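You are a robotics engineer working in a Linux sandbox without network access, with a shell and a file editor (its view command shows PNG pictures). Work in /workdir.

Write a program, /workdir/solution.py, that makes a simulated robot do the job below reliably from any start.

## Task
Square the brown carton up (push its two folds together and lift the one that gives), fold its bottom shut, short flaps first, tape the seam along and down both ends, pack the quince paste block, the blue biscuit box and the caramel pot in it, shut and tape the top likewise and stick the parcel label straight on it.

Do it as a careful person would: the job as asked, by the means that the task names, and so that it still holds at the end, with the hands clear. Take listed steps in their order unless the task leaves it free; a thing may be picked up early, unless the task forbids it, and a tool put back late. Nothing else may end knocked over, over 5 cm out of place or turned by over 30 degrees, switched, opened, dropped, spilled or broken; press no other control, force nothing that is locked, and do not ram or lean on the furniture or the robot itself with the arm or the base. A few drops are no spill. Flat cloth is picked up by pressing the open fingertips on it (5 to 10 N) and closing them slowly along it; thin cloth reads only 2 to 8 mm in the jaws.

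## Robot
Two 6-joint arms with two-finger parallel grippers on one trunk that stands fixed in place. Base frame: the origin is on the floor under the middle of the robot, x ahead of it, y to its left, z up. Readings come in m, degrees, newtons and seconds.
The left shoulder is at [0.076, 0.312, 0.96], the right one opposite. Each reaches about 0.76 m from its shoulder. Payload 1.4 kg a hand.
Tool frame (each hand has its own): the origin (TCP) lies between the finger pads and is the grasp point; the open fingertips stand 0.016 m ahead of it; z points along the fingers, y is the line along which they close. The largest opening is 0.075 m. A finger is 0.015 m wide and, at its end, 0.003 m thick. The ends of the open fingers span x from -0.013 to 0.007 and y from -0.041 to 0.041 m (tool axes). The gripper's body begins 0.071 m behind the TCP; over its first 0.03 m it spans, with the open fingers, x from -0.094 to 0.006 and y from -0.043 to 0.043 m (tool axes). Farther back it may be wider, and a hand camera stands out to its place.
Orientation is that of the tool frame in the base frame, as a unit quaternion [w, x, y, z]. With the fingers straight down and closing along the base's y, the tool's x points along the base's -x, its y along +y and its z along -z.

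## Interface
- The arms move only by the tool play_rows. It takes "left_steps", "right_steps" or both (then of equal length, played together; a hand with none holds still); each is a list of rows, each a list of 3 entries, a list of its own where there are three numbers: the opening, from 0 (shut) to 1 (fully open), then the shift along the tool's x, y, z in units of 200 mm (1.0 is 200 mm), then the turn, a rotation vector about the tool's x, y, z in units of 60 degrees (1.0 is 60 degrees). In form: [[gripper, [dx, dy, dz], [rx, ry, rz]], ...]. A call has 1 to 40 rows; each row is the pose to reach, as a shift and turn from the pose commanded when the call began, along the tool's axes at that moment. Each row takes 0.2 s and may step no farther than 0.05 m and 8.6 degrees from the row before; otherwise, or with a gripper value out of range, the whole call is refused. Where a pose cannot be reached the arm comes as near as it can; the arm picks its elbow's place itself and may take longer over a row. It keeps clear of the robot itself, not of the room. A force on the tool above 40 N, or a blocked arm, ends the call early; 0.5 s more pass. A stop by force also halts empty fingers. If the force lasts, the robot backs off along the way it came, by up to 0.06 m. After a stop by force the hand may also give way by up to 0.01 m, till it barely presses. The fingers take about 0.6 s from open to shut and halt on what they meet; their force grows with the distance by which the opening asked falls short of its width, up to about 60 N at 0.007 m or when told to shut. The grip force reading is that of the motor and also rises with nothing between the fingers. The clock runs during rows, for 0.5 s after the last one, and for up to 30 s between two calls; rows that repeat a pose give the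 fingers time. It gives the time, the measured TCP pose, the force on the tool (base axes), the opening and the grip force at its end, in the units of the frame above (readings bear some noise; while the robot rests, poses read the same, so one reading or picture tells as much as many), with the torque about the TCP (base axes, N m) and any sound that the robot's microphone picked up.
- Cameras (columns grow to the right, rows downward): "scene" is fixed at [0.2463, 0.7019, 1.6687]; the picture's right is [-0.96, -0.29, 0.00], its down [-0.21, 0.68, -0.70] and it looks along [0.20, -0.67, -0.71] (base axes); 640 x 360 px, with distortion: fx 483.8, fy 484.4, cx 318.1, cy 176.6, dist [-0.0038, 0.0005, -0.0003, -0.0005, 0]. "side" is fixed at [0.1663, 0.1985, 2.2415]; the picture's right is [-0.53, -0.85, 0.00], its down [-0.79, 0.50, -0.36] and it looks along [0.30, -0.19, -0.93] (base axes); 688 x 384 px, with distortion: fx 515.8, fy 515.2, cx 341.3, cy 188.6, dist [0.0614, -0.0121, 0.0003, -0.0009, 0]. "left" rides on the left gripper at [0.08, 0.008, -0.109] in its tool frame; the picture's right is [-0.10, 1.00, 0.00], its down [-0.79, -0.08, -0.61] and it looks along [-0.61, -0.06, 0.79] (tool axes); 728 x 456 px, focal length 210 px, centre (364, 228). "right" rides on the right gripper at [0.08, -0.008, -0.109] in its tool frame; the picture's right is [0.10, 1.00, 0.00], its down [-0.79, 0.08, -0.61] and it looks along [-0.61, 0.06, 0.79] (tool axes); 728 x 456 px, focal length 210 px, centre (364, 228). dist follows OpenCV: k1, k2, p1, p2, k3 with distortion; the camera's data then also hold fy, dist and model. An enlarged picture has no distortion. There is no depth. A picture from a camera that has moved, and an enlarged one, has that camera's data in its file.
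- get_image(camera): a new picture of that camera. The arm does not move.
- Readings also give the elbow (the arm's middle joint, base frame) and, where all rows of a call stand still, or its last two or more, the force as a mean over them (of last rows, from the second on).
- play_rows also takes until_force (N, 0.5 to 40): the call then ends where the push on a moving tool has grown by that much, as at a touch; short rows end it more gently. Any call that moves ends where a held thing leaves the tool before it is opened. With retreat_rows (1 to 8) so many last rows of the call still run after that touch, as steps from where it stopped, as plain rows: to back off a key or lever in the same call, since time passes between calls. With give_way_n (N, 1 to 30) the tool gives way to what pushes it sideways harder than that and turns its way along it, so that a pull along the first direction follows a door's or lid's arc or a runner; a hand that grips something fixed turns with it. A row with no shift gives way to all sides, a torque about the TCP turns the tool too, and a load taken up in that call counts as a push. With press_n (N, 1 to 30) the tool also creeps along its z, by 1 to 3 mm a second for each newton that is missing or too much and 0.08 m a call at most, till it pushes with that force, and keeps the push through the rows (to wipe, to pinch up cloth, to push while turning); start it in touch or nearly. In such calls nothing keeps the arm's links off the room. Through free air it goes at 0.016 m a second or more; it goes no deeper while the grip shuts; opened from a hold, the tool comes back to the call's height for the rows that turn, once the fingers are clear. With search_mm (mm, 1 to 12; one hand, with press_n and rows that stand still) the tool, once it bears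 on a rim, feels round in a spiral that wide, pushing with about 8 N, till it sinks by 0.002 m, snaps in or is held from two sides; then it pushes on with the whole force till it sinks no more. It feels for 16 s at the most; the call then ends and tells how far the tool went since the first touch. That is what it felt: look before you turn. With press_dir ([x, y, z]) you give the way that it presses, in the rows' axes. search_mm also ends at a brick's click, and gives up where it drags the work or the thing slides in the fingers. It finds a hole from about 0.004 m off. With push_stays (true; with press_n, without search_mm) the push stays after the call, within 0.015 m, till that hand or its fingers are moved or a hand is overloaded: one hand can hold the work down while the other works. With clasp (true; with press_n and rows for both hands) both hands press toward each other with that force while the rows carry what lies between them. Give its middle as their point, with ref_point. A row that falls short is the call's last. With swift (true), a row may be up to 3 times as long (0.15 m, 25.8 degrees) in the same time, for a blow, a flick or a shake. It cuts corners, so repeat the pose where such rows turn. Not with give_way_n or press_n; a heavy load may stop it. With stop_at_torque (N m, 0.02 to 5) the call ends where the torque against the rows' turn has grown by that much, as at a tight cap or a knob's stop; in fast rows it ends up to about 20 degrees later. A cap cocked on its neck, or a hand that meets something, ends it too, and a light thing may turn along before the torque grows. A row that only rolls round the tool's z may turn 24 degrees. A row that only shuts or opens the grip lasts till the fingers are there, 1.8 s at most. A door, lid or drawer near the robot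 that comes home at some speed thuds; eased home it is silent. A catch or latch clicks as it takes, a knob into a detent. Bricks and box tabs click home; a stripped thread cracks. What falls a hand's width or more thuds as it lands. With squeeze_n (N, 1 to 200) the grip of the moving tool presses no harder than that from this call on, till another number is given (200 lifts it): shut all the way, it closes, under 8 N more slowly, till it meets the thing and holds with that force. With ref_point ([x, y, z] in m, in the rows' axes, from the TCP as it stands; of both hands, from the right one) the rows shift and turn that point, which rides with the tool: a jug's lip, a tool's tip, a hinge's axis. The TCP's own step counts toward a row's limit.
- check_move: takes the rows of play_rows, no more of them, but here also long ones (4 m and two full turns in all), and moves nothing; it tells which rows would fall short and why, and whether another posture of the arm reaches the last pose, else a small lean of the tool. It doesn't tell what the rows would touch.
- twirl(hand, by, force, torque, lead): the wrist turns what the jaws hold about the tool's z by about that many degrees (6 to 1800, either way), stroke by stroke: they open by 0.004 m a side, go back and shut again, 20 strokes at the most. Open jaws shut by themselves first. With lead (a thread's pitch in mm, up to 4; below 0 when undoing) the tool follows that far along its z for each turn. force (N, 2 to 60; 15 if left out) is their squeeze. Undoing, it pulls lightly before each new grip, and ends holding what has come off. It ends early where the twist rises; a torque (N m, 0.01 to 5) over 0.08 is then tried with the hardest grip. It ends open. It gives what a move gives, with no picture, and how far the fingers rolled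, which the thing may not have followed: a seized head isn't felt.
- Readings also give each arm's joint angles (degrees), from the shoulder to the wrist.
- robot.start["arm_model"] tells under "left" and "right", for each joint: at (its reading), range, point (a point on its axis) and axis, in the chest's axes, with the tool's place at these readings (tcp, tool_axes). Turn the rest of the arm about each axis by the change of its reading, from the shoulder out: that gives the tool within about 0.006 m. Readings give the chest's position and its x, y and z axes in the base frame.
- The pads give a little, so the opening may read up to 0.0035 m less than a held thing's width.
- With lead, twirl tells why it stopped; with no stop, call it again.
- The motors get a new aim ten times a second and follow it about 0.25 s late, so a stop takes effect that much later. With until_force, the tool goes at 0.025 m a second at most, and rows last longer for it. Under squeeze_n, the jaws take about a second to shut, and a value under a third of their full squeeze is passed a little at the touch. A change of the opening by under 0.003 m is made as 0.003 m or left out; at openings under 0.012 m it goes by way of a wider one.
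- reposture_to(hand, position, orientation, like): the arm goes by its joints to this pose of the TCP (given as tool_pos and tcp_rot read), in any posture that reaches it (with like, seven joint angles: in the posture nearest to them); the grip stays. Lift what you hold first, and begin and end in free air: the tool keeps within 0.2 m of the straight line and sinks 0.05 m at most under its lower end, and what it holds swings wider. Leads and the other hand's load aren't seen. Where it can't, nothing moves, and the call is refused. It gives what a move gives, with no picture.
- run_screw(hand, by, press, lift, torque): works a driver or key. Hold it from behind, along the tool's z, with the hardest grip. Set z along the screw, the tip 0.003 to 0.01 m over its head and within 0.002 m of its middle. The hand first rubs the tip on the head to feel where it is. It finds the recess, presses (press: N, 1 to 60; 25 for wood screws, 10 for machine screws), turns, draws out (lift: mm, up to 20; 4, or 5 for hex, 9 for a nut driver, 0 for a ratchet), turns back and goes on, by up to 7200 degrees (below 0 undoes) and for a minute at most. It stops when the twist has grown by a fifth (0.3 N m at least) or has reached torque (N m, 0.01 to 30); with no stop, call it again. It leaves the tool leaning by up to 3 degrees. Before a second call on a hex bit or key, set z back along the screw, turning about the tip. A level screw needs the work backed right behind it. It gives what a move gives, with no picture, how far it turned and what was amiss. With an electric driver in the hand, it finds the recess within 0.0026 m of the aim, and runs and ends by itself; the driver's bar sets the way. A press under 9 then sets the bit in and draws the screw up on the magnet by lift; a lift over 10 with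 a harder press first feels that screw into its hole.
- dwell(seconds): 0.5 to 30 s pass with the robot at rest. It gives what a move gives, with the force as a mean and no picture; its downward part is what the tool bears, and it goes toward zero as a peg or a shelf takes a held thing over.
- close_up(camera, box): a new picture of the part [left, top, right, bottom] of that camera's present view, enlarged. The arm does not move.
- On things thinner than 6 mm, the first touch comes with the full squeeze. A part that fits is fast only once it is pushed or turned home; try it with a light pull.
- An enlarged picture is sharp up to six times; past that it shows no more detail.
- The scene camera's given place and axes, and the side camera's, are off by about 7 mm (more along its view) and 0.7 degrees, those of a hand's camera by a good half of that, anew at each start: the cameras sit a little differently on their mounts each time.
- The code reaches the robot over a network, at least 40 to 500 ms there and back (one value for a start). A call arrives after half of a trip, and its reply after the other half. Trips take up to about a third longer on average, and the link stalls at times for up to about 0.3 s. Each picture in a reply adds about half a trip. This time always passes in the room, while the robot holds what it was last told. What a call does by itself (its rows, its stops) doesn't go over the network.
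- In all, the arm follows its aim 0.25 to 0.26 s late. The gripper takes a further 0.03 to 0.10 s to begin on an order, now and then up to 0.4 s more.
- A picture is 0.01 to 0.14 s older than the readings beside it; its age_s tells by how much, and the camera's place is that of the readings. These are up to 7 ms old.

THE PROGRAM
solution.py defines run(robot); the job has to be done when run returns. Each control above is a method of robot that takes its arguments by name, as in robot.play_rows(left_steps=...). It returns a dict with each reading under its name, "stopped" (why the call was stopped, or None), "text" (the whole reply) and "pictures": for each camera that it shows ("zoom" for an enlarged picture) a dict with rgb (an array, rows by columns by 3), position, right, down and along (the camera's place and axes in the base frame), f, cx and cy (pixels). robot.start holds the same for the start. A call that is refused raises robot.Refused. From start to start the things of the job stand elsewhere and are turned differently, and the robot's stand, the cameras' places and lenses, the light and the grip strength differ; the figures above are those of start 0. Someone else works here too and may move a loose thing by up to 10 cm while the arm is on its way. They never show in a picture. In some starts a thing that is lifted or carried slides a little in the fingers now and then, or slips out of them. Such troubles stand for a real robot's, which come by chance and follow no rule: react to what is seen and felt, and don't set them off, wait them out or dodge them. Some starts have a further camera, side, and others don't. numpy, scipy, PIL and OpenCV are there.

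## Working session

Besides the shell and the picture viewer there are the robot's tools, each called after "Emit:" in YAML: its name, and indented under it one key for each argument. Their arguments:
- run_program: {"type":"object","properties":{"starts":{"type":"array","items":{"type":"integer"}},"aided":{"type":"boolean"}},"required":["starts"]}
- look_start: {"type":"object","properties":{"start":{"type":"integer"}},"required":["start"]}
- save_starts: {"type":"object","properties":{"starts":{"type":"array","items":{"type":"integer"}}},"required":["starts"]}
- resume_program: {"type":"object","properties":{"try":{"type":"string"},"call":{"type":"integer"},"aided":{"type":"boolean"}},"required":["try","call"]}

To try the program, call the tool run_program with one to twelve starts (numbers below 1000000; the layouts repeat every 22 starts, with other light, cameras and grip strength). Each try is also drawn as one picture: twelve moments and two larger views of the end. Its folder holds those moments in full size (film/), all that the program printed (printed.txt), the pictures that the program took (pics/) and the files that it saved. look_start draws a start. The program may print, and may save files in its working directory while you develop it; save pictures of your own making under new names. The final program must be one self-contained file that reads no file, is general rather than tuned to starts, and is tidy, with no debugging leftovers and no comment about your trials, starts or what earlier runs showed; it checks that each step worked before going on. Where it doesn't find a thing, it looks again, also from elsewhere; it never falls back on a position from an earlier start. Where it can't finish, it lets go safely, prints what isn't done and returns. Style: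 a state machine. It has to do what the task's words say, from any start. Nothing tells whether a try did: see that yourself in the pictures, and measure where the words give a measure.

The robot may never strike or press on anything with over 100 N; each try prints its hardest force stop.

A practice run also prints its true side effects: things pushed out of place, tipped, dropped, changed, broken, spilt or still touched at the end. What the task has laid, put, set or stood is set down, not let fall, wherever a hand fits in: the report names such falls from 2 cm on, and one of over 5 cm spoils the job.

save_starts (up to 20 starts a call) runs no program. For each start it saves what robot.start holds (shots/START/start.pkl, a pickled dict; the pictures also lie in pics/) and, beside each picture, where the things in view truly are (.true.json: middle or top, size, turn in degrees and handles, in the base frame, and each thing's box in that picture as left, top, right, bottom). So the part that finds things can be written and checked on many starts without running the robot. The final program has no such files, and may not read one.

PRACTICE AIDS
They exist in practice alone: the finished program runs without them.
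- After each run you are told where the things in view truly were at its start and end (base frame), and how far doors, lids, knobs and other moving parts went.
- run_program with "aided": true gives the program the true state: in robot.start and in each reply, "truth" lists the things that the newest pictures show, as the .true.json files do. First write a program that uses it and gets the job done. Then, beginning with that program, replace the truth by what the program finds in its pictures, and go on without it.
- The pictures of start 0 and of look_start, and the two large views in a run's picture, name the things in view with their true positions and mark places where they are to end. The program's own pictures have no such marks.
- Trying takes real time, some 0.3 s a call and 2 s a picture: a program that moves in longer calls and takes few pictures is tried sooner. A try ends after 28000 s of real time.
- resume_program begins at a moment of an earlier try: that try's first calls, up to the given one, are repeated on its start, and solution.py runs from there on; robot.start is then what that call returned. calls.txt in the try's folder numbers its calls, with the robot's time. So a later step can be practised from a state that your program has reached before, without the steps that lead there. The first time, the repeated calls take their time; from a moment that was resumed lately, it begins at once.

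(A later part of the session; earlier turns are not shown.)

```bash
cd /workdir/dev; cat base.py cam.py model.py gunm.py rig1.py
```

```text
import math
import re

import cv2
import numpy as np
from scipy.optimize import least_squares
from scipy.spatial.transform import Rotation

# ---------------------------------------------------------------- geometry

X, Y, Z = np.eye(3)
HANDS = ("left", "right")


def vec(*a):
    return np.array(a, float)


def unit(v):
    v = np.asarray(v, float)
    return v / np.linalg.norm(v)


def rot(axis, degrees):
    return Rotation.from_rotvec(unit(axis) * math.radians(degrees)).as_matrix()


def rotvec(R):
    return Rotation.from_matrix(R).as_rotvec()


def angle_between(A, B):
    return math.degrees(np.linalg.norm(rotvec(A[:3, :3].T @ B[:3, :3])))


def pose(p=(0, 0, 0), R=None):
    T = np.eye(4)
    T[:3, 3] = p
    if R is not None:
        T[:3, :3] = R
    return T


def inv(T):
    return pose(-T[:3, :3].T @ T[:3, 3], T[:3, :3].T)


def apply(T, p):
    return np.asarray(p, float) @ T[:3, :3].T + T[:3, 3]


def shifted(T, d):
    return pose(T[:3, 3] + d, T[:3, :3])


def turned(T, axis, degrees, about):
    R = rot(axis, degrees)
    return pose(about + R @ (T[:3, 3] - about), R @ T[:3, :3])


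def blend(A, B, s):
    R = A[:3, :3] @ Rotation.from_rotvec(s * rotvec(A[:3, :3].T @ B[:3, :3])).as_matrix()
    return pose(A[:3, 3] + s * (B[:3, 3] - A[:3, 3]), R)


def aim(z, x):
    """Tool axes with the fingers along z and the camera side as near to x as can be."""
    z = unit(z)
    x = unit(x - np.dot(x, z) * z)
    return np.column_stack([x, np.cross(z, x), z])


def wrap(a, period=360.0):
    return (a + period / 2) % period - period / 2


def heading(v):
    return math.degrees(math.atan2(v[1], v[0]))


def toward(degrees):
    return vec(math.cos(math.radians(degrees)), math.sin(math.radians(degrees)), 0)


# ---------------------------------------------------------------- arm kinematics

LIMITS = np.array([[-148, 173], [-88, 118], [2, 175], [-88, 88], [2, 178], [-118, 118]], float)
UPPER_ARM = 0.264
FOREARM = (0.245, 0.06)
WRIST_LINK = 0.074
WRIST_IN_TOOL = vec(-0.044, 0, -0.1663)
TOOL_AT_ZERO = np.column_stack([-Z, Y, X])


def side_of(hand):
    return 1 if hand == "left" else -1


def arm_base(hand):
    return vec(0.06, 0.3 * side_of(hand), 0.96)


def arm_points(hand, q):
    """Shoulder, elbow, wrist joint, wrist centre and tool pose at joint angles q."""
    s = side_of(hand)
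    R = rot(Z, -s * q[0])
    shoulder = arm_base(hand) + R @ vec(0.02, 0, 0)
    R = R @ rot(Y, q[1])
    elbow = shoulder + R @ vec(0, 0, UPPER_ARM)
    R = R @ rot(Y, q[2] - 90)
    joint = elbow + R @ vec(FOREARM[0], 0, FOREARM[1])
    R = R @ rot(Y, q[3])
    wrist = joint + R @ vec(WRIST_LINK, 0, 0)
    R = R @ rot(Z, s * (q[4] - 90)) @ rot(X, -s * q[5]) @ TOOL_AT_ZERO
    return shoulder, elbow, joint, wrist, pose(wrist - R @ WRIST_IN_TOOL, R)


def forward(hand, q):
    return arm_points(hand, q)[4]


def inverse(hand, T):
    """Joint angles for a tool pose, and the room in degrees left to the nearest limit."""
    s = side_of(hand)
    w = apply(T, WRIST_IN_TOOL) - arm_base(hand)
    yaw = math.atan2(w[1], w[0])
    c, n = math.cos(yaw), math.sin(yaw)
    M = np.array([[c, n, 0], [-n, c, 0], [0, 0, 1]]) @ T[:3, :3] @ TOOL_AT_ZERO.T
    pitch = math.atan2(-M[2, 0], M[0, 0])
    swing = math.asin(max(-1.0, min(1.0, M[1, 0])))
    roll = math.atan2(-M[1, 2], M[1, 1])
    r = math.hypot(w[0], w[1]) - 0.02 - WRIST_LINK * math.cos(pitch)
    h = w[2] + WRIST_LINK * math.sin(pitch)
    fore, d = math.hypot(*FOREARM), math.hypot(r, h)
    bend = (d * d - UPPER_ARM ** 2 - fore ** 2) / (2 * UPPER_ARM * fore)
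    over = max(0.0, bend - 0.97) * 300
    bend = math.acos(max(-1.0, min(1.0, bend)))
    q2 = math.atan2(r, h) - math.atan2(fore * math.sin(bend), UPPER_ARM + fore * math.cos(bend))
    q3 = bend + math.atan2(FOREARM[1], FOREARM[0])
    q = np.degrees([-s * yaw, q2, q3, pitch - q2 - q3 + math.pi / 2, s * swing + math.pi / 2, -s * roll])
    q[3] = wrap(q[3])
    room = float(np.min(np.minimum(q - LIMITS[:, 0], LIMITS[:, 1] - q)))
    return q, min(room, q[2] - 25 - over)


def room(hand, T):
    return inverse(hand, T)[1]


def jacobian(hand, q, point):
    """Speed and spin of a point of the tool (tool frame) for each joint, per radian."""
    T = forward(hand, q)
    J = np.zeros((6, 6))
    for i in range(6):
        S = forward(hand, q + 0.01 * np.eye(6)[i])
        J[:, i] = np.r_[apply(S, point) - apply(T, point), rotvec(S[:3, :3] @ T[:3, :3].T)] / math.radians(0.01)
    return J


STIFFNESS = vec(80, 80, 80, 10, 10, 10)


def pushing(hand, T, force, point=(0, 0, 0.016)):
    """The command that makes the soft arm rest at T while its point pushes with this force."""
    q = inverse(hand, T)[0]
    return forward(hand, q + np.degrees(jacobian(hand, q, point)[:3].T @ force / STIFFNESS))

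# ---------------------------------------------------------------- pictures


class View:
    """A picture with its camera's place; maps between pixels and the base frame."""

    def __init__(self, picture):
        self.rgb = np.ascontiguousarray(picture["rgb"])
        axes = np.column_stack([picture["right"], picture["down"], picture["along"]])
        self.T = pose(picture["position"], Rotation.from_matrix(axes).as_matrix())
        self.f = vec(picture["f"], picture.get("fy", picture["f"]))
        self.c = vec(picture["cx"], picture["cy"]) - 0.5
        dist = picture.get("dist")
        if dist is not None:
            K = np.array([[self.f[0], 0, self.c[0]], [0, self.f[1], self.c[1]], [0, 0, 1]])
            self.rgb = cv2.undistort(self.rgb, K, np.asarray(dist, float))

    def project(self, p, T=None):
        q = apply(inv(self.T if T is None else T), p)
        return q[..., :2] / np.maximum(q[..., 2:], 1e-3) * self.f + self.c

    def ray(self, uv):
        n = (np.asarray(uv, float) - self.c) / self.f
        return np.concatenate([n, np.ones(n.shape[:-1] + (1,))], -1) @ self.T[:3, :3].T

    def on_level(self, uv, z):
        d = self.ray(uv)
        return self.T[:3, 3] + d * ((z - self.T[2, 3]) / d[..., 2:])

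# ---------------------------------------------------------------- the carton
# Carton frame: origin in the middle of the squared tube, x from bottom to top, y from the right
# wall to the left one, z from the front wall (which lies on the table at first) to the back one.

TABLE = 0.74
LONG, SHORT, HIGH, CARD = 0.21, 0.14, 0.101, 0.0035
FLAP, SLOT = 0.071, 0.004
WALLS = ("front", "left", "back", "right")
FLAPS = [(wall, end) for end in ("bottom", "top") for wall in WALLS]


def wall_frame(wall, square=90.0):
    """Middle of a wall's inner face, its direction round the tube, its outward normal and its length."""
    a = math.radians(square)
    up = vec(0, -math.cos(a), math.sin(a))
    foot = vec(0, 0, -SHORT / 2)
    if wall in ("front", "back"):
        return (foot, Y, -Z, LONG) if wall == "front" else (foot + SHORT * up, Y, Z, LONG)
    s = 1 if wall == "left" else -1
    return foot + s * LONG / 2 * Y + SHORT / 2 * up, up, s * vec(0, math.sin(a), math.cos(a)), SHORT


def flap_frame(wall, end, angle, square=90.0):
    """Middle of a flap's hinge, the hinge's direction, the way to its edge, its outer normal and its width."""
    middle, along, out, length = wall_frame(wall, square)
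    axis = X if end == "top" else -X
    hinge = middle + out * CARD / 2 + axis * (HIGH / 2 - (0 if length == LONG else 0.004))
    c, s = math.cos(math.radians(angle)), math.sin(math.radians(angle))
    return hinge, along, c * axis - s * out, c * out + s * axis, length - 2 * SLOT

# ---------------------------------------------------------------- the tape gun
# Gun frame: origin in the middle of the roller, x from the handle to the roller, y toward the blade.

ROLLER = 0.012
GUN_MIDDLE = vec(-0.1415, 0.0505, 0)


def gun_grip(tilt, back=0.205):
    """The tool's pose in the gun frame."""
    return pose((-back, 0.0335, 0.0), aim(rot(Y, -tilt) @ -Z, -X))


def gun_at(roller, travel, rise):
    """The gun upright over its way, the handle raised from the direction of travel."""
    handle = math.cos(math.radians(rise)) * travel + math.sin(math.radians(rise)) * Z
    across = np.cross(Z, travel)
    return pose(roller, np.column_stack([-handle, np.cross(across, -handle), across]))

# ---------------------------------------------------------------- moving the arms

TIP = vec(0, 0, 0.016)


class Rig:
    """Both arms, moved by poses in the base frame."""

    def __init__(self, robot):
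        self.robot = robot
        self.now = {}
        self.note(robot.start)
        self.cmd = {h: self.tool(h) for h in HANDS}
        self.grip = {h: min(1.0, self.now[h + "_opening"] / 0.075) for h in HANDS}
        self.load = {h: None for h in HANDS}

    def note(self, reply):
        self.now.update({k: v for k, v in reply.items() if k != "pictures"})
        return reply

    def joints(self, hand):
        return np.delete(self.now[hand + "_joint angles"], 2)

    def tool(self, hand):
        return pose(self.now[hand + "_tool_pos"], forward(hand, self.joints(hand))[:3, :3])

    def force(self, hand):
        return np.array(self.now[hand + "_wrist_force"], float)

    def opening(self, hand):
        return self.now[hand + "_opening"]

    def order(self, hand, T, force=None, point=TIP):
        """The command that makes the soft arm rest at T with its load while a point of the tool pushes."""
        loads = [l for l in (self.load[hand], None if force is None else (force, point)) if l is not None]
        if not loads:
            return T
        q = inverse(hand, T)[0]
        q = q + np.degrees(sum(jacobian(hand, q, p)[:3].T @ f for f, p in loads) / STIFFNESS)
        return forward(hand, np.clip(q, LIMITS[:, 0] + 1.5, LIMITS[:, 1] - 1.5))

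    def play(self, paths, grips=None, carrying=False, widths=None, **options):
        """Plays one pose a row for each hand; returns why it was stopped, or None."""
        count = max(len(p) for p in paths.values())
        paths = {h: list(p) + [p[-1]] * (count - len(p)) for h, p in paths.items()}
        self.grip.update(grips or {})
        while count:
            rows = {h + "_steps": [self.row(h, T) for T in path[:40]] for h, path in paths.items()}
            if widths is not None:
                for part in rows.values():
                    for r, w in zip(part, widths):
                        r[0] = float(w / 0.075)
            reply = self.note(self.robot.play_rows(**rows, **options))
            stop, done = reply["stopped"], min(count, 40)
            short = [h for h in paths if any(k.startswith(h + " hand out of reach") for k in reply)]
            row = re.search(r"(?:stopped in|arm can:) row (\d+)", reply["text"])
            done = int(row.group(1)) if row else done
            for h, path in paths.items():
                self.cmd[h] = self.tool(h) if stop or h in short else path[done - 1]
            if widths is not None:
                self.grip.update({h: widths[done - 1] / 0.075 for h in paths})
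                widths = widths[min(done, count - 1):]
            if short:
                return "out of reach"
            if stop and (carrying or "left the tool" not in reply["text"] or not row):
                return stop
            rest = {h: path[min(done, count - 1):] for h, path in paths.items()}
            if done == count and not stop:
                break
            lead = self.between({h: self.cmd[h] for h in paths}, {h: path[0] for h, path in rest.items()}, 0.045, 8.0)
            paths = {h: lead[h] + rest[h][1:] for h in paths}
            count = len(paths[h])
            if widths is not None:
                widths = [widths[0]] * (count - len(widths)) + widths
        return None

    def row(self, hand, T):
        D = inv(self.cmd[hand]) @ T
        return [float(self.grip[hand]), (D[:3, 3] / 0.2).tolist(), (rotvec(D[:3, :3]) / math.radians(60)).tolist()]

    @staticmethod
    def between(at, to, step, turn):
        size = max(max(np.linalg.norm(to[h][:3, 3] - at[h][:3, 3]) / step, angle_between(at[h], to[h]) / turn) for h in at)
        n = max(1, math.ceil(size))
        return {h: [blend(at[h], to[h], (k + 1) / n) for k in range(n)] for h in at}

    def go(self, step=0.03, turn=7.0, grips=None, **ways):
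        """Moves the named hands in straight lines through their poses, keeping them in step."""
        options = {k: ways.pop(k) for k in list(ways) if k not in HANDS}
        ways = {h: [w] if isinstance(w, np.ndarray) else list(w) for h, w in ways.items()}
        paths, at = {h: [] for h in ways}, {h: self.cmd[h] for h in ways}
        for i in range(max(map(len, ways.values()))):
            to = {h: w[min(i, len(w) - 1)] for h, w in ways.items()}
            for h, part in self.between(at, to, step, turn).items():
                paths[h] += part
            at = to
        return self.play(paths, grips and {h: w / 0.075 for h, w in grips.items()}, **options)

    def swing(self, hand, *targets, step=0.04, turn=7.5):
        path, a = [], inverse(hand, self.cmd[hand])[0]
        for B in targets:
            b = inverse(hand, B)[0]
            fine = [forward(hand, a + (b - a) * s) for s in np.linspace(0, 1, 41)]
            cost = np.cumsum([0] + [max(np.linalg.norm(P[:3, 3] - Q[:3, 3]) / step, angle_between(P, Q) / turn) for P, Q in zip(fine, fine[1:])])
            n = max(1, math.ceil(cost[-1]))
            path += [forward(hand, a + (b - a) * s) for s in np.interp(np.linspace(0, cost[-1], n + 1)[1:], cost, np.linspace(0, 1, 41))]
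            a = b
        return path

    def travel(self, grips=None, **ways):
        """Moves the named hands by their joints through their poses."""
        paths = {h: self.swing(h, *([w] if isinstance(w, np.ndarray) else w)) for h, w in ways.items()}
        return self.play(paths, grips and {h: w / 0.075 for h, w in grips.items()})

    def sync(self, hand):
        """An absolute move to where the hand is, after which its commanded pose is known again."""
        q = np.clip(self.joints(hand), LIMITS[:, 0] + 3, LIMITS[:, 1] - 3)
        T = self.order(hand, forward(hand, q))
        x, y, z, w = Rotation.from_matrix(T[:3, :3]).as_quat()
        self.note(self.robot.reposture_to(hand=hand, position=T[:3, 3].tolist(), orientation=[w, x, y, z], like=np.insert(q, 2, 0).tolist()))
        self.cmd[hand] = T

    def settle(self, **goals):
        """Adds to the command what the joints' friction has left undone."""
        for _ in range(2):
            off = {h: T[:3, 3] - self.tool(h)[:3, 3] for h, T in goals.items()}
            ways = {h: shifted(self.cmd[h], d) for h, d in off.items() if 0.002 < np.linalg.norm(d) < 0.02}
            if ways:
                self.go(**ways)

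    def set_grip(self, rows=1, squeeze=None, **widths):
        options = {"squeeze_n": squeeze} if squeeze else {}
        return self.play({h: [self.cmd[h]] * rows for h in widths}, {h: w / 0.075 for h, w in widths.items()}, **options)

    def look(self, camera):
        return View(self.note(self.robot.get_image(camera=camera))["pictures"][camera])

    def zoom(self, camera, box):
        return View(self.note(self.robot.close_up(camera=camera, box=[float(b) for b in box]))["pictures"]["zoom"])
```

```bash
cd /workdir/dev; cat s1.py s2.py s3.py s4.py s5.py
```

```text
def sind(a): return math.sin(math.radians(a))
def cosd(a): return math.cos(math.radians(a))
def at_point(p, R, point=TIP): return pose(np.asarray(p, float) - R @ point, R)

def drag(rig, C, goal):
    ways = {}
    spots = {"left": vec(0, 0.04, -0.06), "right": vec(0, -0.18, -0.06)}
    def hands(F, depth):
        return {h: at_point(apply(F, p) - depth * Z, aim(-Z - 0.25 * side_of(h) * F[:3, 1], -F[:3, 1] * side_of(h) * 0 - F[:3, 0])) for h, p in spots.items()}
    rig.travel(grips={"left": 0, "right": 0}, **hands(C, -0.06))
    rig.go(step=0.015, **hands(C, 0.0))
    seq = [hands(blend(C, goal, s), 0.0) for s in np.linspace(0, 1, 6)]
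    rig.go(step=0.01, **{h: [rig.order(h, w[h], -6 * Z) for w in seq] for h in HANDS})
    rig.go(**hands(goal, -0.06))

def v_pose(C,a,half=0.028,lean=None):
    ey=C[:3,1]; ax=C[:3,0]
    hinge=apply(C,(0,-0.105,-0.07)); up=-cosd(a)*ey+sind(a)*Z
    lean=(180-a)/2 if lean is None else lean
    R=aim(sind(lean)*ey-cosd(lean)*Z,-ax)
    if a>=80:
        return pose(hinge+0.14*up+R[:,2]*((half*cosd(a/2)-0.0035)/sind(a/2)-0.016),R)
    return at_point(hinge+0.105*up-0.0035*(sind(a)*ey+cosd(a)*Z),R,vec(0,-half,0.016))

def open_up(rig, C):
    ax, ey = C[:3, 0], C[:3, 1]
    lf = apply(C, (0, 0.105, 0)); lf[2] = TABLE; rf = lf - 0.35 * ey
    RL = aim(-sind(36) * ey - cosd(36) * Z, -ax); RR = aim(sind(36) * ey - cosd(36) * Z, -ax)
    pl = vec(0, 0.003, 0.016); pr = vec(0, -0.009, 0.016)
    L = at_point(lf + 0.003 * ey, RL, pl); R = at_point(rf - 0.010 * ey, RR, pr)
    rig.travel(left=shifted(L, 0.02 * ey + 0.05 * Z), right=shifted(R, -0.02 * ey + 0.05 * Z), grips={'left': 0, 'right': 0.012})
    rig.go(step=0.015, left=shifted(L, 0.02 * ey - 0.008 * Z), right=shifted(R, -0.02 * ey - 0.008 * Z))
    rig.go(step=0.006, left=shifted(L, -0.012 * ey - 0.012 * Z), right=shifted(R, 0.012 * ey - 0.012 * Z))
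    L = rig.tool('left'); R = rig.tool('right'); status(rig, 'touch')
    seq = ((8, 0.0), (9, 0.002), (14, 0.008), (14, 0.016), (14, 0.026), (12, 0.04), (8, 0.06), (5, 0.08), (4, 0.10))
    rig.go(step=0.006, left=[rig.order('left', L, -F * ey - 4 * Z) for F, dz in seq],
           right=[rig.order('right', shifted(R, dz * Z + (0.14 - math.sqrt(0.14 ** 2 - dz ** 2)) * ey), F * ey + 0.5 * Z) for F, dz in seq])
    status(rig, 'lifted'); show_truth(rig)
    return L, R

def square_up(rig, L, R):
    C = true_carton(rig)[0]; ey = C[:3, 1]
    def on_arc(a): return shifted(R, 0.135 * (sind(a) * Z + (1 - cosd(a)) * ey))
    rig.go(step=0.01, left=rig.order('left', L, -4 * ey - 4 * Z), right=[rig.order('right', on_arc(a), 3 * (sind(a) * ey + cosd(a) * Z)) for a in (55, 65, 75, 85)])
    show_truth(rig, '85')
    rig.go(step=0.01, right=[on_arc(a) for a in (70, 55, 40, 25)] + [shifted(on_arc(25), -0.04 * ey)])
    show_truth(rig, 'rest'); C = true_carton(rig)[0]; w = wall(rig)
    P = v_pose(C, w, lean=45)
    rig.go(right=shifted(P, -0.06 * ey), grips={'right': 0.056})
    rig.go(step=0.012, right=[shifted(P, -0.02 * ey)] + [rig.order('right', v_pose(C, a, lean=45), 4 * (sind(a) * ey + cosd(a) * Z)) for a in (45, 60, 75, 88)])
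    show_truth(rig, '88')
    rig.go(step=0.01, right=rig.order('right', v_pose(C, 95), -15 * Z + 3 * ey)); status(rig, 'v'); show_truth(rig)
    mark(rig, 'v')

def over_bend(rig):
    rig.look('side'); C = true_carton(rig)[0]; ey = C[:3, 1]; ax = C[:3, 0]
    rig.go(left=[shifted(rig.tool('left'), 0.02 * ey + 0.02 * Z), shifted(rig.tool('left'), 0.1 * ey + 0.15 * Z)]); show_truth(rig, 'left off')
    def on_top(a):
        lean = np.interp(a, (95, 135), (35, 8))
        p = apply(C, (0, -0.105, -0.07)) + 0.14 * (-cosd(a) * ey + sind(a) * Z) + 0.032 * ey + 0.0035 * Z
        return at_point(p, aim(sind(lean) * ey - cosd(lean) * Z, -ax), vec(0, 0.0375, 0.016))
    def press(a): return rig.order('right', on_top(a), -np.interp(a, (95, 110, 140), (15, 11, 6)) * Z + np.interp(a, (95, 110), (3, 0)) * ey)
    for top in (138,):
        rig.go(step=0.01, right=[press(a) for a in np.linspace(100, top, 6)], grips={'right': 0.075}); status(rig, 'top', ['right']); rig.note(rig.robot.dwell(seconds=20)); show_truth(rig)
        rig.go(step=0.01, right=[rig.order('right', on_top(a), -3 * Z) for a in np.linspace(top - 8, 92, 6)]); show_truth(rig, 'back')
        rig.go(right=shifted(on_top(92), 0.05 * Z)); show_truth(rig, 'free')
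    mark(rig, 'tube')

def corners(C, bottom_open=True):
    lo = -HIGH / 2 - (FLAP if bottom_open else 0.004)
    return apply(C, [(x, y * (LONG / 2 + CARD), z * (SHORT / 2 + CARD)) for x in (lo, HIGH / 2 + FLAP) for y in (-1, 1) for z in (-1, 1)])

def quarter_turn(rig, C, e, half, end, bottom_open=True, tau=35):
    c = C[:3, 3]; ahead = np.cross(e, Z); n = (ahead - Z) / math.sqrt(2)
    def hands(F, gap):
        out = {}
        for h in HANDS:
            inward = -side_of(h) * e
            R = aim(inward * cosd(tau) + n * sind(tau), n * cosd(tau) - inward * sind(tau))
            out[h] = F @ inv(C) @ at_point(c - inward * (half + gap), R, vec(-0.008, 0, 0.016))
        return out
    def frame(s, clear):
        F = turned(C, e, 90 * s, c); F[:2, 3] += s * (np.asarray(end) - c[:2])
        return shifted(F, (TABLE + clear - corners(F, bottom_open)[:, 2].min()) * Z)
    A = hands(C, 0.03)
    print('room', [[round(room(h, hands(frame(s, 0.015), 0)[h])) for s in (0, .5, 1)] for h in HANDS])
    rig.travel(grips={h: 0.06 for h in HANDS}, **{h: shifted(T, 0.12 * Z + 0.02 * side_of(h) * e) for h, T in A.items()})
    rig.go(**A); rig.go(step=0.01, **hands(C, 0.0))
    def held(F, f=10): return {h: rig.order(h, T, -side_of(h) * f * e + 0.5 * Z) for h, T in hands(F, 0).items()}
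    rig.go(step=0.01, **held(C)); status(rig, 'clasp'); show_truth(rig)
    seq = [held(frame(s, 0.02)) for s in np.linspace(0, 1, 10)]
    rig.go(step=0.015, turn=5, **{h: [w[h] for w in seq] for h in HANDS}); status(rig, 'turned'); rig.look('side'); show_truth(rig)
    F = frame(1, -0.004)
    rig.go(step=0.008, **held(F)); show_truth(rig, 'down')
    rig.go(step=0.01, **hands(F, 0.0)); rig.go(step=0.015, **hands(F, 0.04)); show_truth(rig, 'free')
    rig.go(**{h: shifted(T, 0.06 * Z) for h, T in hands(F, 0.05).items()})

def rim_frame(C, toward_dir):
    """Middle of the upper rim, x along the seam."""
    x = C[:3, 1] * np.sign(C[:3, 1] @ toward_dir); x[2] = 0; x = unit(x)
    return pose(C[:3, 3] + HIGH / 2 * Z, np.column_stack([x, np.cross(Z, x), Z]))

def fold_short(rig, W, top=138):
    e = W[:3, 0]; ahead = np.cross(e, Z)
    def at(h, a, off=0.0):
        out = side_of(h) * e; rho = np.interp(a, (40, 135), (0.05, 0.038))
        p = W[:3, 3] + out * (LONG / 2 + CARD / 2) - 0.004 * Z + rho * (cosd(a) * Z - sind(a) * out) + (0.005 + off) * (cosd(a) * out + sind(a) * Z) - 0.022 * ahead
        lean = np.interp(a, (0, 135), (28, 18))
        return at_point(p, aim(-Z - out * sind(lean) / cosd(lean) + 0.18 * ahead, -ahead))
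    print('room', [[round(room(h, at(h, a))) for a in (0, 60, 135)] for h in HANDS])
    rig.travel(grips={h: 0 for h in HANDS}, **{h: at(h, 0, 0.04) for h in HANDS})
    rig.go(step=0.01, **{h: [rig.order(h, at(h, a), -min(a / 60, 1) * 2.5 * (cosd(a) * side_of(h) * e + sind(a) * Z)) for a in np.linspace(0, 90, 7)] for h in HANDS}); status(rig, '90'); show_truth(rig)
    rig.go(step=0.01, **{h: [rig.order(h, at(h, a), -2.5 * (cosd(a) * side_of(h) * e + sind(a) * Z)) for a in np.linspace(100, top, 4)] for h in HANDS}); status(rig, 'top'); show_truth(rig)
    save(rig.look('side'), 'short')
    rig.go(step=0.01, **{h: [at(h, a) for a in np.linspace(top - 10, 75, 5)] + [at(h, 80, 0.06)] for h in HANDS}); show_truth(rig, 'free')

def turn_over(rig, C, square, spot, seam):
    hinge = flap_frame('back', 'bottom', 0, square)[0]
    middle = vec(0, hinge[1] / 2, 0)
    z = toward(42); G = pose(hinge - 0.037 * X + 0.01 * Y, aim(z, np.cross(z, Z)))
    def hand(F, bend): return F @ turned(G, Y, bend, hinge)
    E = pose((*spot, 0.86), rot(Z, seam - 90) @ rot(Y, 90)) @ pose(-middle)
    def frame(s, clear):
        F = pose(blend(C, E, s)[:3, 3], rot(Z, s * s * wrap(seam - heading(C[:3, 1]))) @ C[:3, :3] @ rot(Y, 90 * s))
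        return shifted(F, (TABLE + clear - corners(F)[:, 2].min()) * Z)
    def bend(s): return max(18 - 90 * s, -8 * cosd(90 * s) + 1 * sind(90 * s))
    print('room', [round(room('right', hand(frame(s, 0.02), bend(s)))) for s in np.linspace(0, 1, 11)])
    P = hand(C, 18); A = shifted(P, -0.012 * Z)
    rig.travel(right=[shifted(A @ pose(-0.09 * Z), 0.12 * Z), A @ pose(-0.085 * Z)], grips={'right': 0.045})
    rig.go(step=0.015, right=A); rig.settle(right=A); status(rig, 'at', ['right']); save(rig.look('right'), 'pinch')
    rig.set_grip(rows=2, squeeze=15, right=0); rig.go(right=P); status(rig, 'pinched', ['right']); show_truth(rig)
    for part in (np.linspace(0.1, 0.5, 5), np.linspace(0.6, 1, 5)):
        rig.go(step=0.02, turn=6, right=[hand(frame(s, 0.025), bend(s)) for s in part]); rig.look('side'); show_truth(rig)
    rig.go(step=0.008, right=[hand(frame(1, 0.005), 1), hand(frame(1, -0.003), 0)]); status(rig, 'down', ['right']); show_truth(rig)
    rig.set_grip(right=0.03, rows=2); rig.go(right=rig.cmd['right'] @ pose(-0.085 * Z)); show_truth(rig, 'free')

def lean_axes(along, across, spin):
    return aim(vec(math.tan(math.radians(along)), math.tan(math.radians(across)), -1), toward(spin))

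def on_flap(out, reach, a, rho, off=0.0):
    """A point over an upper flap's outer face, and that face's normal, in the rim frame."""
    normal = cosd(a) * out + sind(a) * Z
    hinge = out * (reach / 2 + CARD / 2) - (0.004 if reach == LONG else 0) * Z
    return hinge + rho * (cosd(a) * Z - sind(a) * out) + (0.004 + off) * normal, normal

def end_axes(h, lean):
    s = side_of(h)
    return rot(X, -lean) @ aim((-s * sind(60), 0, -cosd(60)), s * X)

def play_steps(rig, steps, step=0.008, turn=4.0, **options):
    """steps: list of ({hand: pose}, width)"""
    paths, at, w0, widths = {h: [] for h in steps[0][0]}, {h: rig.cmd[h] for h in steps[0][0]}, rig.grip[next(iter(steps[0][0]))] * 0.075, []
    for to, w in steps:
        part = rig.between(at, to, step, turn); n = len(next(iter(part.values())))
        for h in part: paths[h] += part[h]
        widths += list(np.linspace(w0, w, n + 1)[1:]); at, w0 = to, w
    return rig.play(paths, widths=widths, **options)

def sandwich(h, lean, r, x=0.06):
    return at_point(-Y * (SHORT + CARD) / 2 + side_of(h) * x * X + r * (rot(X, -lean) @ Z), end_axes(h, lean), vec(0.006, 0, 0.016))

def fold_shorts(rig, W, a0=0):
    Rw = W[:3, :3]
    def short(a, off=0.0, force=0.0):
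        out = {}
        for h in HANDS:
            R = end_axes(h, 15)
            p, n = on_flap(side_of(h) * X, LONG, a, np.interp(a, (0, 30, 90), (0.052, 0.058, 0.048)), off - 0.002)
            point = vec(np.interp(a, (20, 60), (-0.011, 0.006)), np.sign(R[1, 1]) * 0.039, 0.016)
            push = on_flap(side_of(h) * X, LONG, a - 15 * sind(2 * min(a, 90)), 0)[1]
            out[h] = rig.order(h, W @ at_point(p - 0.034 * Y, R, point), -force * Rw @ push, point)
        return out, 0.075
    A = short(a0, 0.02)[0]
    rig.travel(grips={h: 0.075 for h in HANDS}, **{h: shifted(T, 0.06 * Z) for h, T in A.items()})
    rig.go(step=0.015, **A); rig.settle(**A); status(rig, 'at')
    play_steps(rig, [short(a, 0, np.interp(a, (a0, a0 + 15, 90, 105), (2, 4.5, 5, 5.5))) for a in np.linspace(a0, 105, 10)], squeeze_n=20); status(rig, 'short'); rig.look('side'); show_truth(rig)

def fold_far(rig, W, goal):
    def long(lean, w, r, force):
        return {h: rig.order(h, W @ sandwich(h, lean, r), -force * Z) for h in HANDS}, w
    play_steps(rig, [long(28, 0.035, -0.006, 5), long(44, 0.016, 0, 5)]); status(rig, 'lean'); rig.look('side'); show_truth(rig)
    play_steps(rig, [long(48, 0.012, 0.018, 0)]); rig.set_grip(left=0, right=0, rows=2, squeeze=25); status(rig, 'pinch'); rig.look('side'); show_truth(rig)
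    rig.set_grip(left=0.02)
    rig.go(step=0.015, left=[W @ sandwich('left', 40, 0.045, 0.135), shifted(W @ sandwich('left', 40, 0.045, 0.16), 0.08 * Z)]); status(rig, 'left off'); rig.look('side'); show_truth(rig)
    rig.travel(left=pose((0.35, 0.2, 1.0), aim(-Z, -X)))
    G = sandwich('right', 48, 0.018)
    rig.go(step=0.02, turn=6, right=[blend(W, goal, s) @ G for s in np.linspace(0.1, 1, 10)]); rig.settle(right=goal @ G); status(rig, 'carried'); rig.look('side'); show_truth(rig)

def carry_by_flap(rig, W, goal, side=1):
    G = pose((0, side * 0.072, 0.035), lean_axes(38, 0, 180))
    A = W @ G
    print('room', [round(room('right', blend(W, goal, s) @ G)) for s in (0, .5, 1)])
    rig.travel(right=A @ pose(-0.09 * Z), grips={'right': 0.04})
    rig.go(step=0.015, right=A); rig.settle(right=A)
    rig.set_grip(rows=2, squeeze=25, right=0); status(rig, 'pinched', ['right'])
    rig.go(step=0.02, turn=6, right=[blend(W, goal, s) @ G for s in np.linspace(0.1, 1, 10)]); rig.settle(right=goal @ G)
    rig.set_grip(right=0.03, rows=2); rig.go(right=rig.cmd['right'] @ pose(-0.09 * Z)); rig.look('side'); show_truth(rig, 'carried')

def fold_pair(rig, W, at, stages, hold, back):
    A = {h: at(h, 0, 0.015) for h in HANDS}
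    rig.travel(grips={'left': 0, 'right': 0}, **{h: shifted(T, 0.07 * Z) for h, T in A.items()})
    rig.go(step=0.015, **A); rig.settle(**A)
    for part in stages:
        rig.go(step=0.008, **{h: [at(h, a, 0, 1) for a in part] for h in HANDS}); status(rig, str(part[-1])); rig.look('side'); show_truth(rig)
    rig.note(rig.robot.dwell(seconds=hold))
    rig.go(step=0.01, **{h: [at(h, a) for a in np.linspace(stages[-1][-1] - 10, back, 5)] + [shifted(at(h, back), 0.07 * Z)] for h in HANDS}); rig.look('side'); show_truth(rig, 'free')

def fold_short(rig, W, top=118, hold=5):
    def at(h, a, off=0.0, force=0.0):
        s = side_of(h)
        R = lean_axes(-s * np.interp(a, (0, 128), (25, 7)), -20, 90 + 16 * s)
        p, n = on_flap(s * X, LONG, a, np.interp(a, (0, 30, 90), (0.052, 0.058, 0.05)), off)
        n = on_flap(s * X, LONG, a - 15 * sind(2 * min(a, 90)), 0)[1]
        return rig.order(h, W @ at_point(p, R), -force * np.interp(a, (0, 15, 90, 130), (2, 4, 5, 6)) * W[:3, :3] @ n)
    fold_pair(rig, W, at, (np.linspace(0, top, 9),), hold, 70)

def fold_long(rig, W, hold=5):
    def at(h, a, off=0.0, force=0.0):
        s = side_of(h)
        R = lean_axes(24 + 8 * s, -s * np.interp(a, (0, 90), (60, 51)), 172 - 22 * s)
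        p, n = on_flap(s * Y, SHORT, a, np.interp(a, (0, 30, 90), (0.054, 0.058, 0.05)), off)
        n = on_flap(s * Y, SHORT, a - 20 * sind(2 * min(a, 90)), 0)[1]
        return rig.order(h, W @ at_point(p + 0.01 * X, R), -force * np.interp(a, (0, 15, 90), (3, 6, 10)) * W[:3, :3] @ n)
    A = at('left', 0, 0.015)
    rig.travel(grips={'left': 0}, left=shifted(A, 0.07 * Z))
    rig.go(step=0.015, left=A); rig.settle(left=A)
    for part in ((0, 15, 30, 45), (60, 75, 92)):
        rig.go(step=0.008, left=[at('left', a, 0, 1) for a in part]); status(rig, str(part[-1])); rig.look('side'); show_truth(rig)
    save(rig.look('scene'), 'long0')
    rig.set_grip(right=0.02)
    rig.go(step=0.015, right=[W @ sandwich('right', 38, 0.045, 0.135), shifted(W @ sandwich('right', 38, 0.045, 0.14), 0.06 * Z)]); status(rig, 'right off'); rig.look('side'); show_truth(rig)
    A = at('right', 20, 0.015)
    rig.travel(grips={'right': 0}, right=shifted(A, 0.06 * Z - 0.02 * W[:3, 1]))
    rig.go(step=0.015, right=A); rig.settle(right=A)
    rig.go(step=0.008, right=[at('right', a, 0, 1) for a in (25, 45, 60, 75, 92)]); status(rig, 'both'); rig.look('side'); show_truth(rig)
    rig.note(rig.robot.dwell(seconds=hold)); save(rig.look('scene'), 'long')
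    rig.go(step=0.012, **{h: [at(h, 75), at(h, 45), shifted(at(h, 45), 0.07 * Z)] for h in HANDS}); rig.look('side'); show_truth(rig, 'free')

def fetch_gun(rig, S):
    G = gun_grip(28, 0.195); P = S @ G
    rig.travel(right=[shifted(P @ pose(-0.08 * Z), 0.08 * Z), P @ pose(-0.06 * Z)], grips={'right': 0.055})
    rig.go(step=0.015, right=P); rig.settle(right=P)
    rig.set_grip(right=0, rows=2, squeeze=200); status(rig, 'grip', ['right'])
    rig.load['right'] = (4.5 * Z, apply(inv(G), (-0.115, 0.05, 0)))
    rig.go(step=0.02, right=[rig.order('right', shifted(P, dz * Z)) for dz in (0.03, 0.2)], carrying=True)
    return G

def radial(hand, p, pitch, point=TIP):
    d = unit((p - arm_base(hand)) * (1, 1, 0))
    return at_point(p, aim(cosd(pitch) * d - sind(pitch) * Z, -Z), point)

def hold_seam(rig, W):
    corner = vec(0.006, 0, 0.016)
    def at(z, force=0): return rig.order('left', radial('left', apply(W, (-0.04, 0, z)), 52, corner), -force * Z, corner)
    rig.travel(left=[shifted(at(0.06), 0.05 * Z), at(0.06)], grips={'left': 0.066}); rig.settle(left=at(0.06))
    for z, f, w in ((0.036, 0, 0.066), (0.03, 6, 0.066), (0.02, 11, 0.062), (0.008, 15, 0.056), (0.001, 18, 0.05)):
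        play_steps(rig, [({'left': at(z, f)}, w)])
        rig.look('side'); print(z, f, 'tip', fm(1000 * apply(inv(W) @ rig.tool('left'), corner)), 'F', fm(rig.force('left'))); show_truth(rig)

def gun_state(rig, W, G, tag=''):
    S = inv(W) @ rig.tool('right') @ inv(G)
    print(tag, 'roller', fm(1000 * S[:3, 3]), 'rise %.0f' % math.degrees(math.atan2(-S[2, 0], S[0, 0])), 'axis', fm(S[:3, 2], 2), 'F', fm(W[:3, :3].T @ rig.force('right')), 'o%.1f' % (1000 * rig.opening('right')))

def gun_cmd(rig, W, G, x, z, rise, fx=0, fz=0):
    return rig.order('right', W @ gun_at((x, 0, z), -X, rise) @ G, W[:3, :3] @ vec(fx, 0, fz), inv(G)[:3, 3])

def return_gun(rig, S, G):
    P = S @ G
    rig.travel(right=rig.order('right', shifted(P, 0.16 * Z)))
    rig.go(step=0.02, right=rig.order('right', shifted(P, 0.02 * Z))); status(rig, 'over', ['right'])
    rig.load['right'] = None
    rig.go(step=0.008, right=shifted(P, -0.002 * Z)); status(rig, 'down', ['right'])
    rig.set_grip(right=0.05, rows=2); rig.go(step=0.02, right=[P @ pose(-0.06 * Z), shifted(P @ pose(-0.08 * Z), 0.08 * Z)])

class Roller:
    def __init__(self, rig, W, G):
        self.rig, self.W, self.G, self.bias = rig, W, G, np.zeros(3)
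    def place(self):
        return (inv(self.W) @ self.rig.tool('right') @ inv(self.G))[:3, 3]
    def cmd(self, x, z, rise, fx=0, fz=0):
        return self.rig.order('right', self.W @ gun_at(vec(x, 0, z) + self.bias, -X, rise) @ self.G, self.W[:3, :3] @ vec(fx, 0, fz), inv(self.G)[:3, 3])
    def to(self, x, z, rise, fx=0, fz=0, step=0.006, tries=1, gain=0.7):
        for k in range(tries):
            stop = self.rig.go(step=step, turn=3, right=self.cmd(x, z, rise, fx, fz))
            err = (vec(x, 0, z) - self.place()) * (not fx, 1, not fz)
            print('  %.0f,%.0f' % (1000 * x, 1000 * z), 'at', fm(1000 * self.place()), 'b', fm(1000 * self.bias), 'F', fm(self.W[:3, :3].T @ self.rig.force('right')), stop or '')
            self.bias = np.clip(self.bias + gain * err, -0.035, 0.035)
            if np.abs(err).max() < 0.004: break

def flip(rig, W, goal, force=6):
    """W: rim frame of the carton standing bottom up."""
    depth, half = 0.072, SHORT / 2 + CARD
    def hands(F, roll, slant, gap=0.0, push=0.0):
        out = {}
        for h in HANDS:
            s = side_of(h); k = slant if h == 'right' else 0.3 * slant
            R = aim(-s * Y + 0.3 * k * X - 0.2 * k * Z, rot(Y, roll) @ X)
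            T = F @ at_point(s * (half + gap) * Y, R, vec(-0.003, 0, 0.016))
            out[h] = rig.order(h, T, -s * push * F[:3, 1] + 0.5 * Z * (push > 0))
        return out
    def run(seq, **k): return rig.go(**k, **{h: [w[h] for w in seq] for h in HANDS})
    A, B = W @ pose(-depth * Z), goal @ pose(-depth * Z)
    def lifted(roll):
        c = [(x, z) for x in (-0.11, 0.11) for z in (depth + 0.002, depth - HIGH - FLAP)]
        low = min(z * cosd(roll) - x * sind(roll) for x, z in c)
        return pose((*B[:2, 3], TABLE - low + 0.025), B[:3, :3])
    print('room', [[round(room(h, w[h])) for h in HANDS] for w in (hands(A, 0, 1, 0.03), hands(A, 0, 1), hands(B, 0, 0), hands(lifted(90), 90, 0), hands(lifted(180), 180, 0), hands(shifted(lifted(180), -0.03 * Z), 180, 0, 0.02))])
    P = hands(A, 0, 1, 0.025)
    rig.travel(grips={h: 0.045 for h in HANDS}, **{h: shifted(T, 0.11 * Z) for h, T in P.items()})
    rig.go(**P); rig.settle(**P); status(rig, 'at')
    run([hands(A, 0, 1), hands(A, 0, 1, 0, force)], step=0.008); status(rig, 'clasp'); rig.look('side'); show_truth(rig)
    run([hands(shifted(blend(A, B, s), 0.0 * Z), 0, 1 - s, 0, force) for s in np.linspace(0.1, 1, 10)], step=0.015); status(rig, 'carried'); rig.look('side'); show_truth(rig)
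    for part in ((0, 15, 30, 45), (60, 75, 90), (105, 120, 135), (150, 165, 180)):
        run([hands(lifted(a), a, 0, 0, force) for a in part], step=0.015, turn=5); rig.look('side'); status(rig, str(part[-1])); show_truth(rig)
    D = shifted(lifted(180), -0.028 * Z)
    run([hands(D, 180, 0, 0, force)], step=0.006); rig.look('side'); show_truth(rig, 'down')
    run([hands(D, 180, 0), hands(D, 180, 0.5, 0.02)], step=0.008)
    run([hands(shifted(D, 0.16 * Z), 180, 0.5, 0.03)]); rig.look('side'); show_truth(rig, 'free')
```

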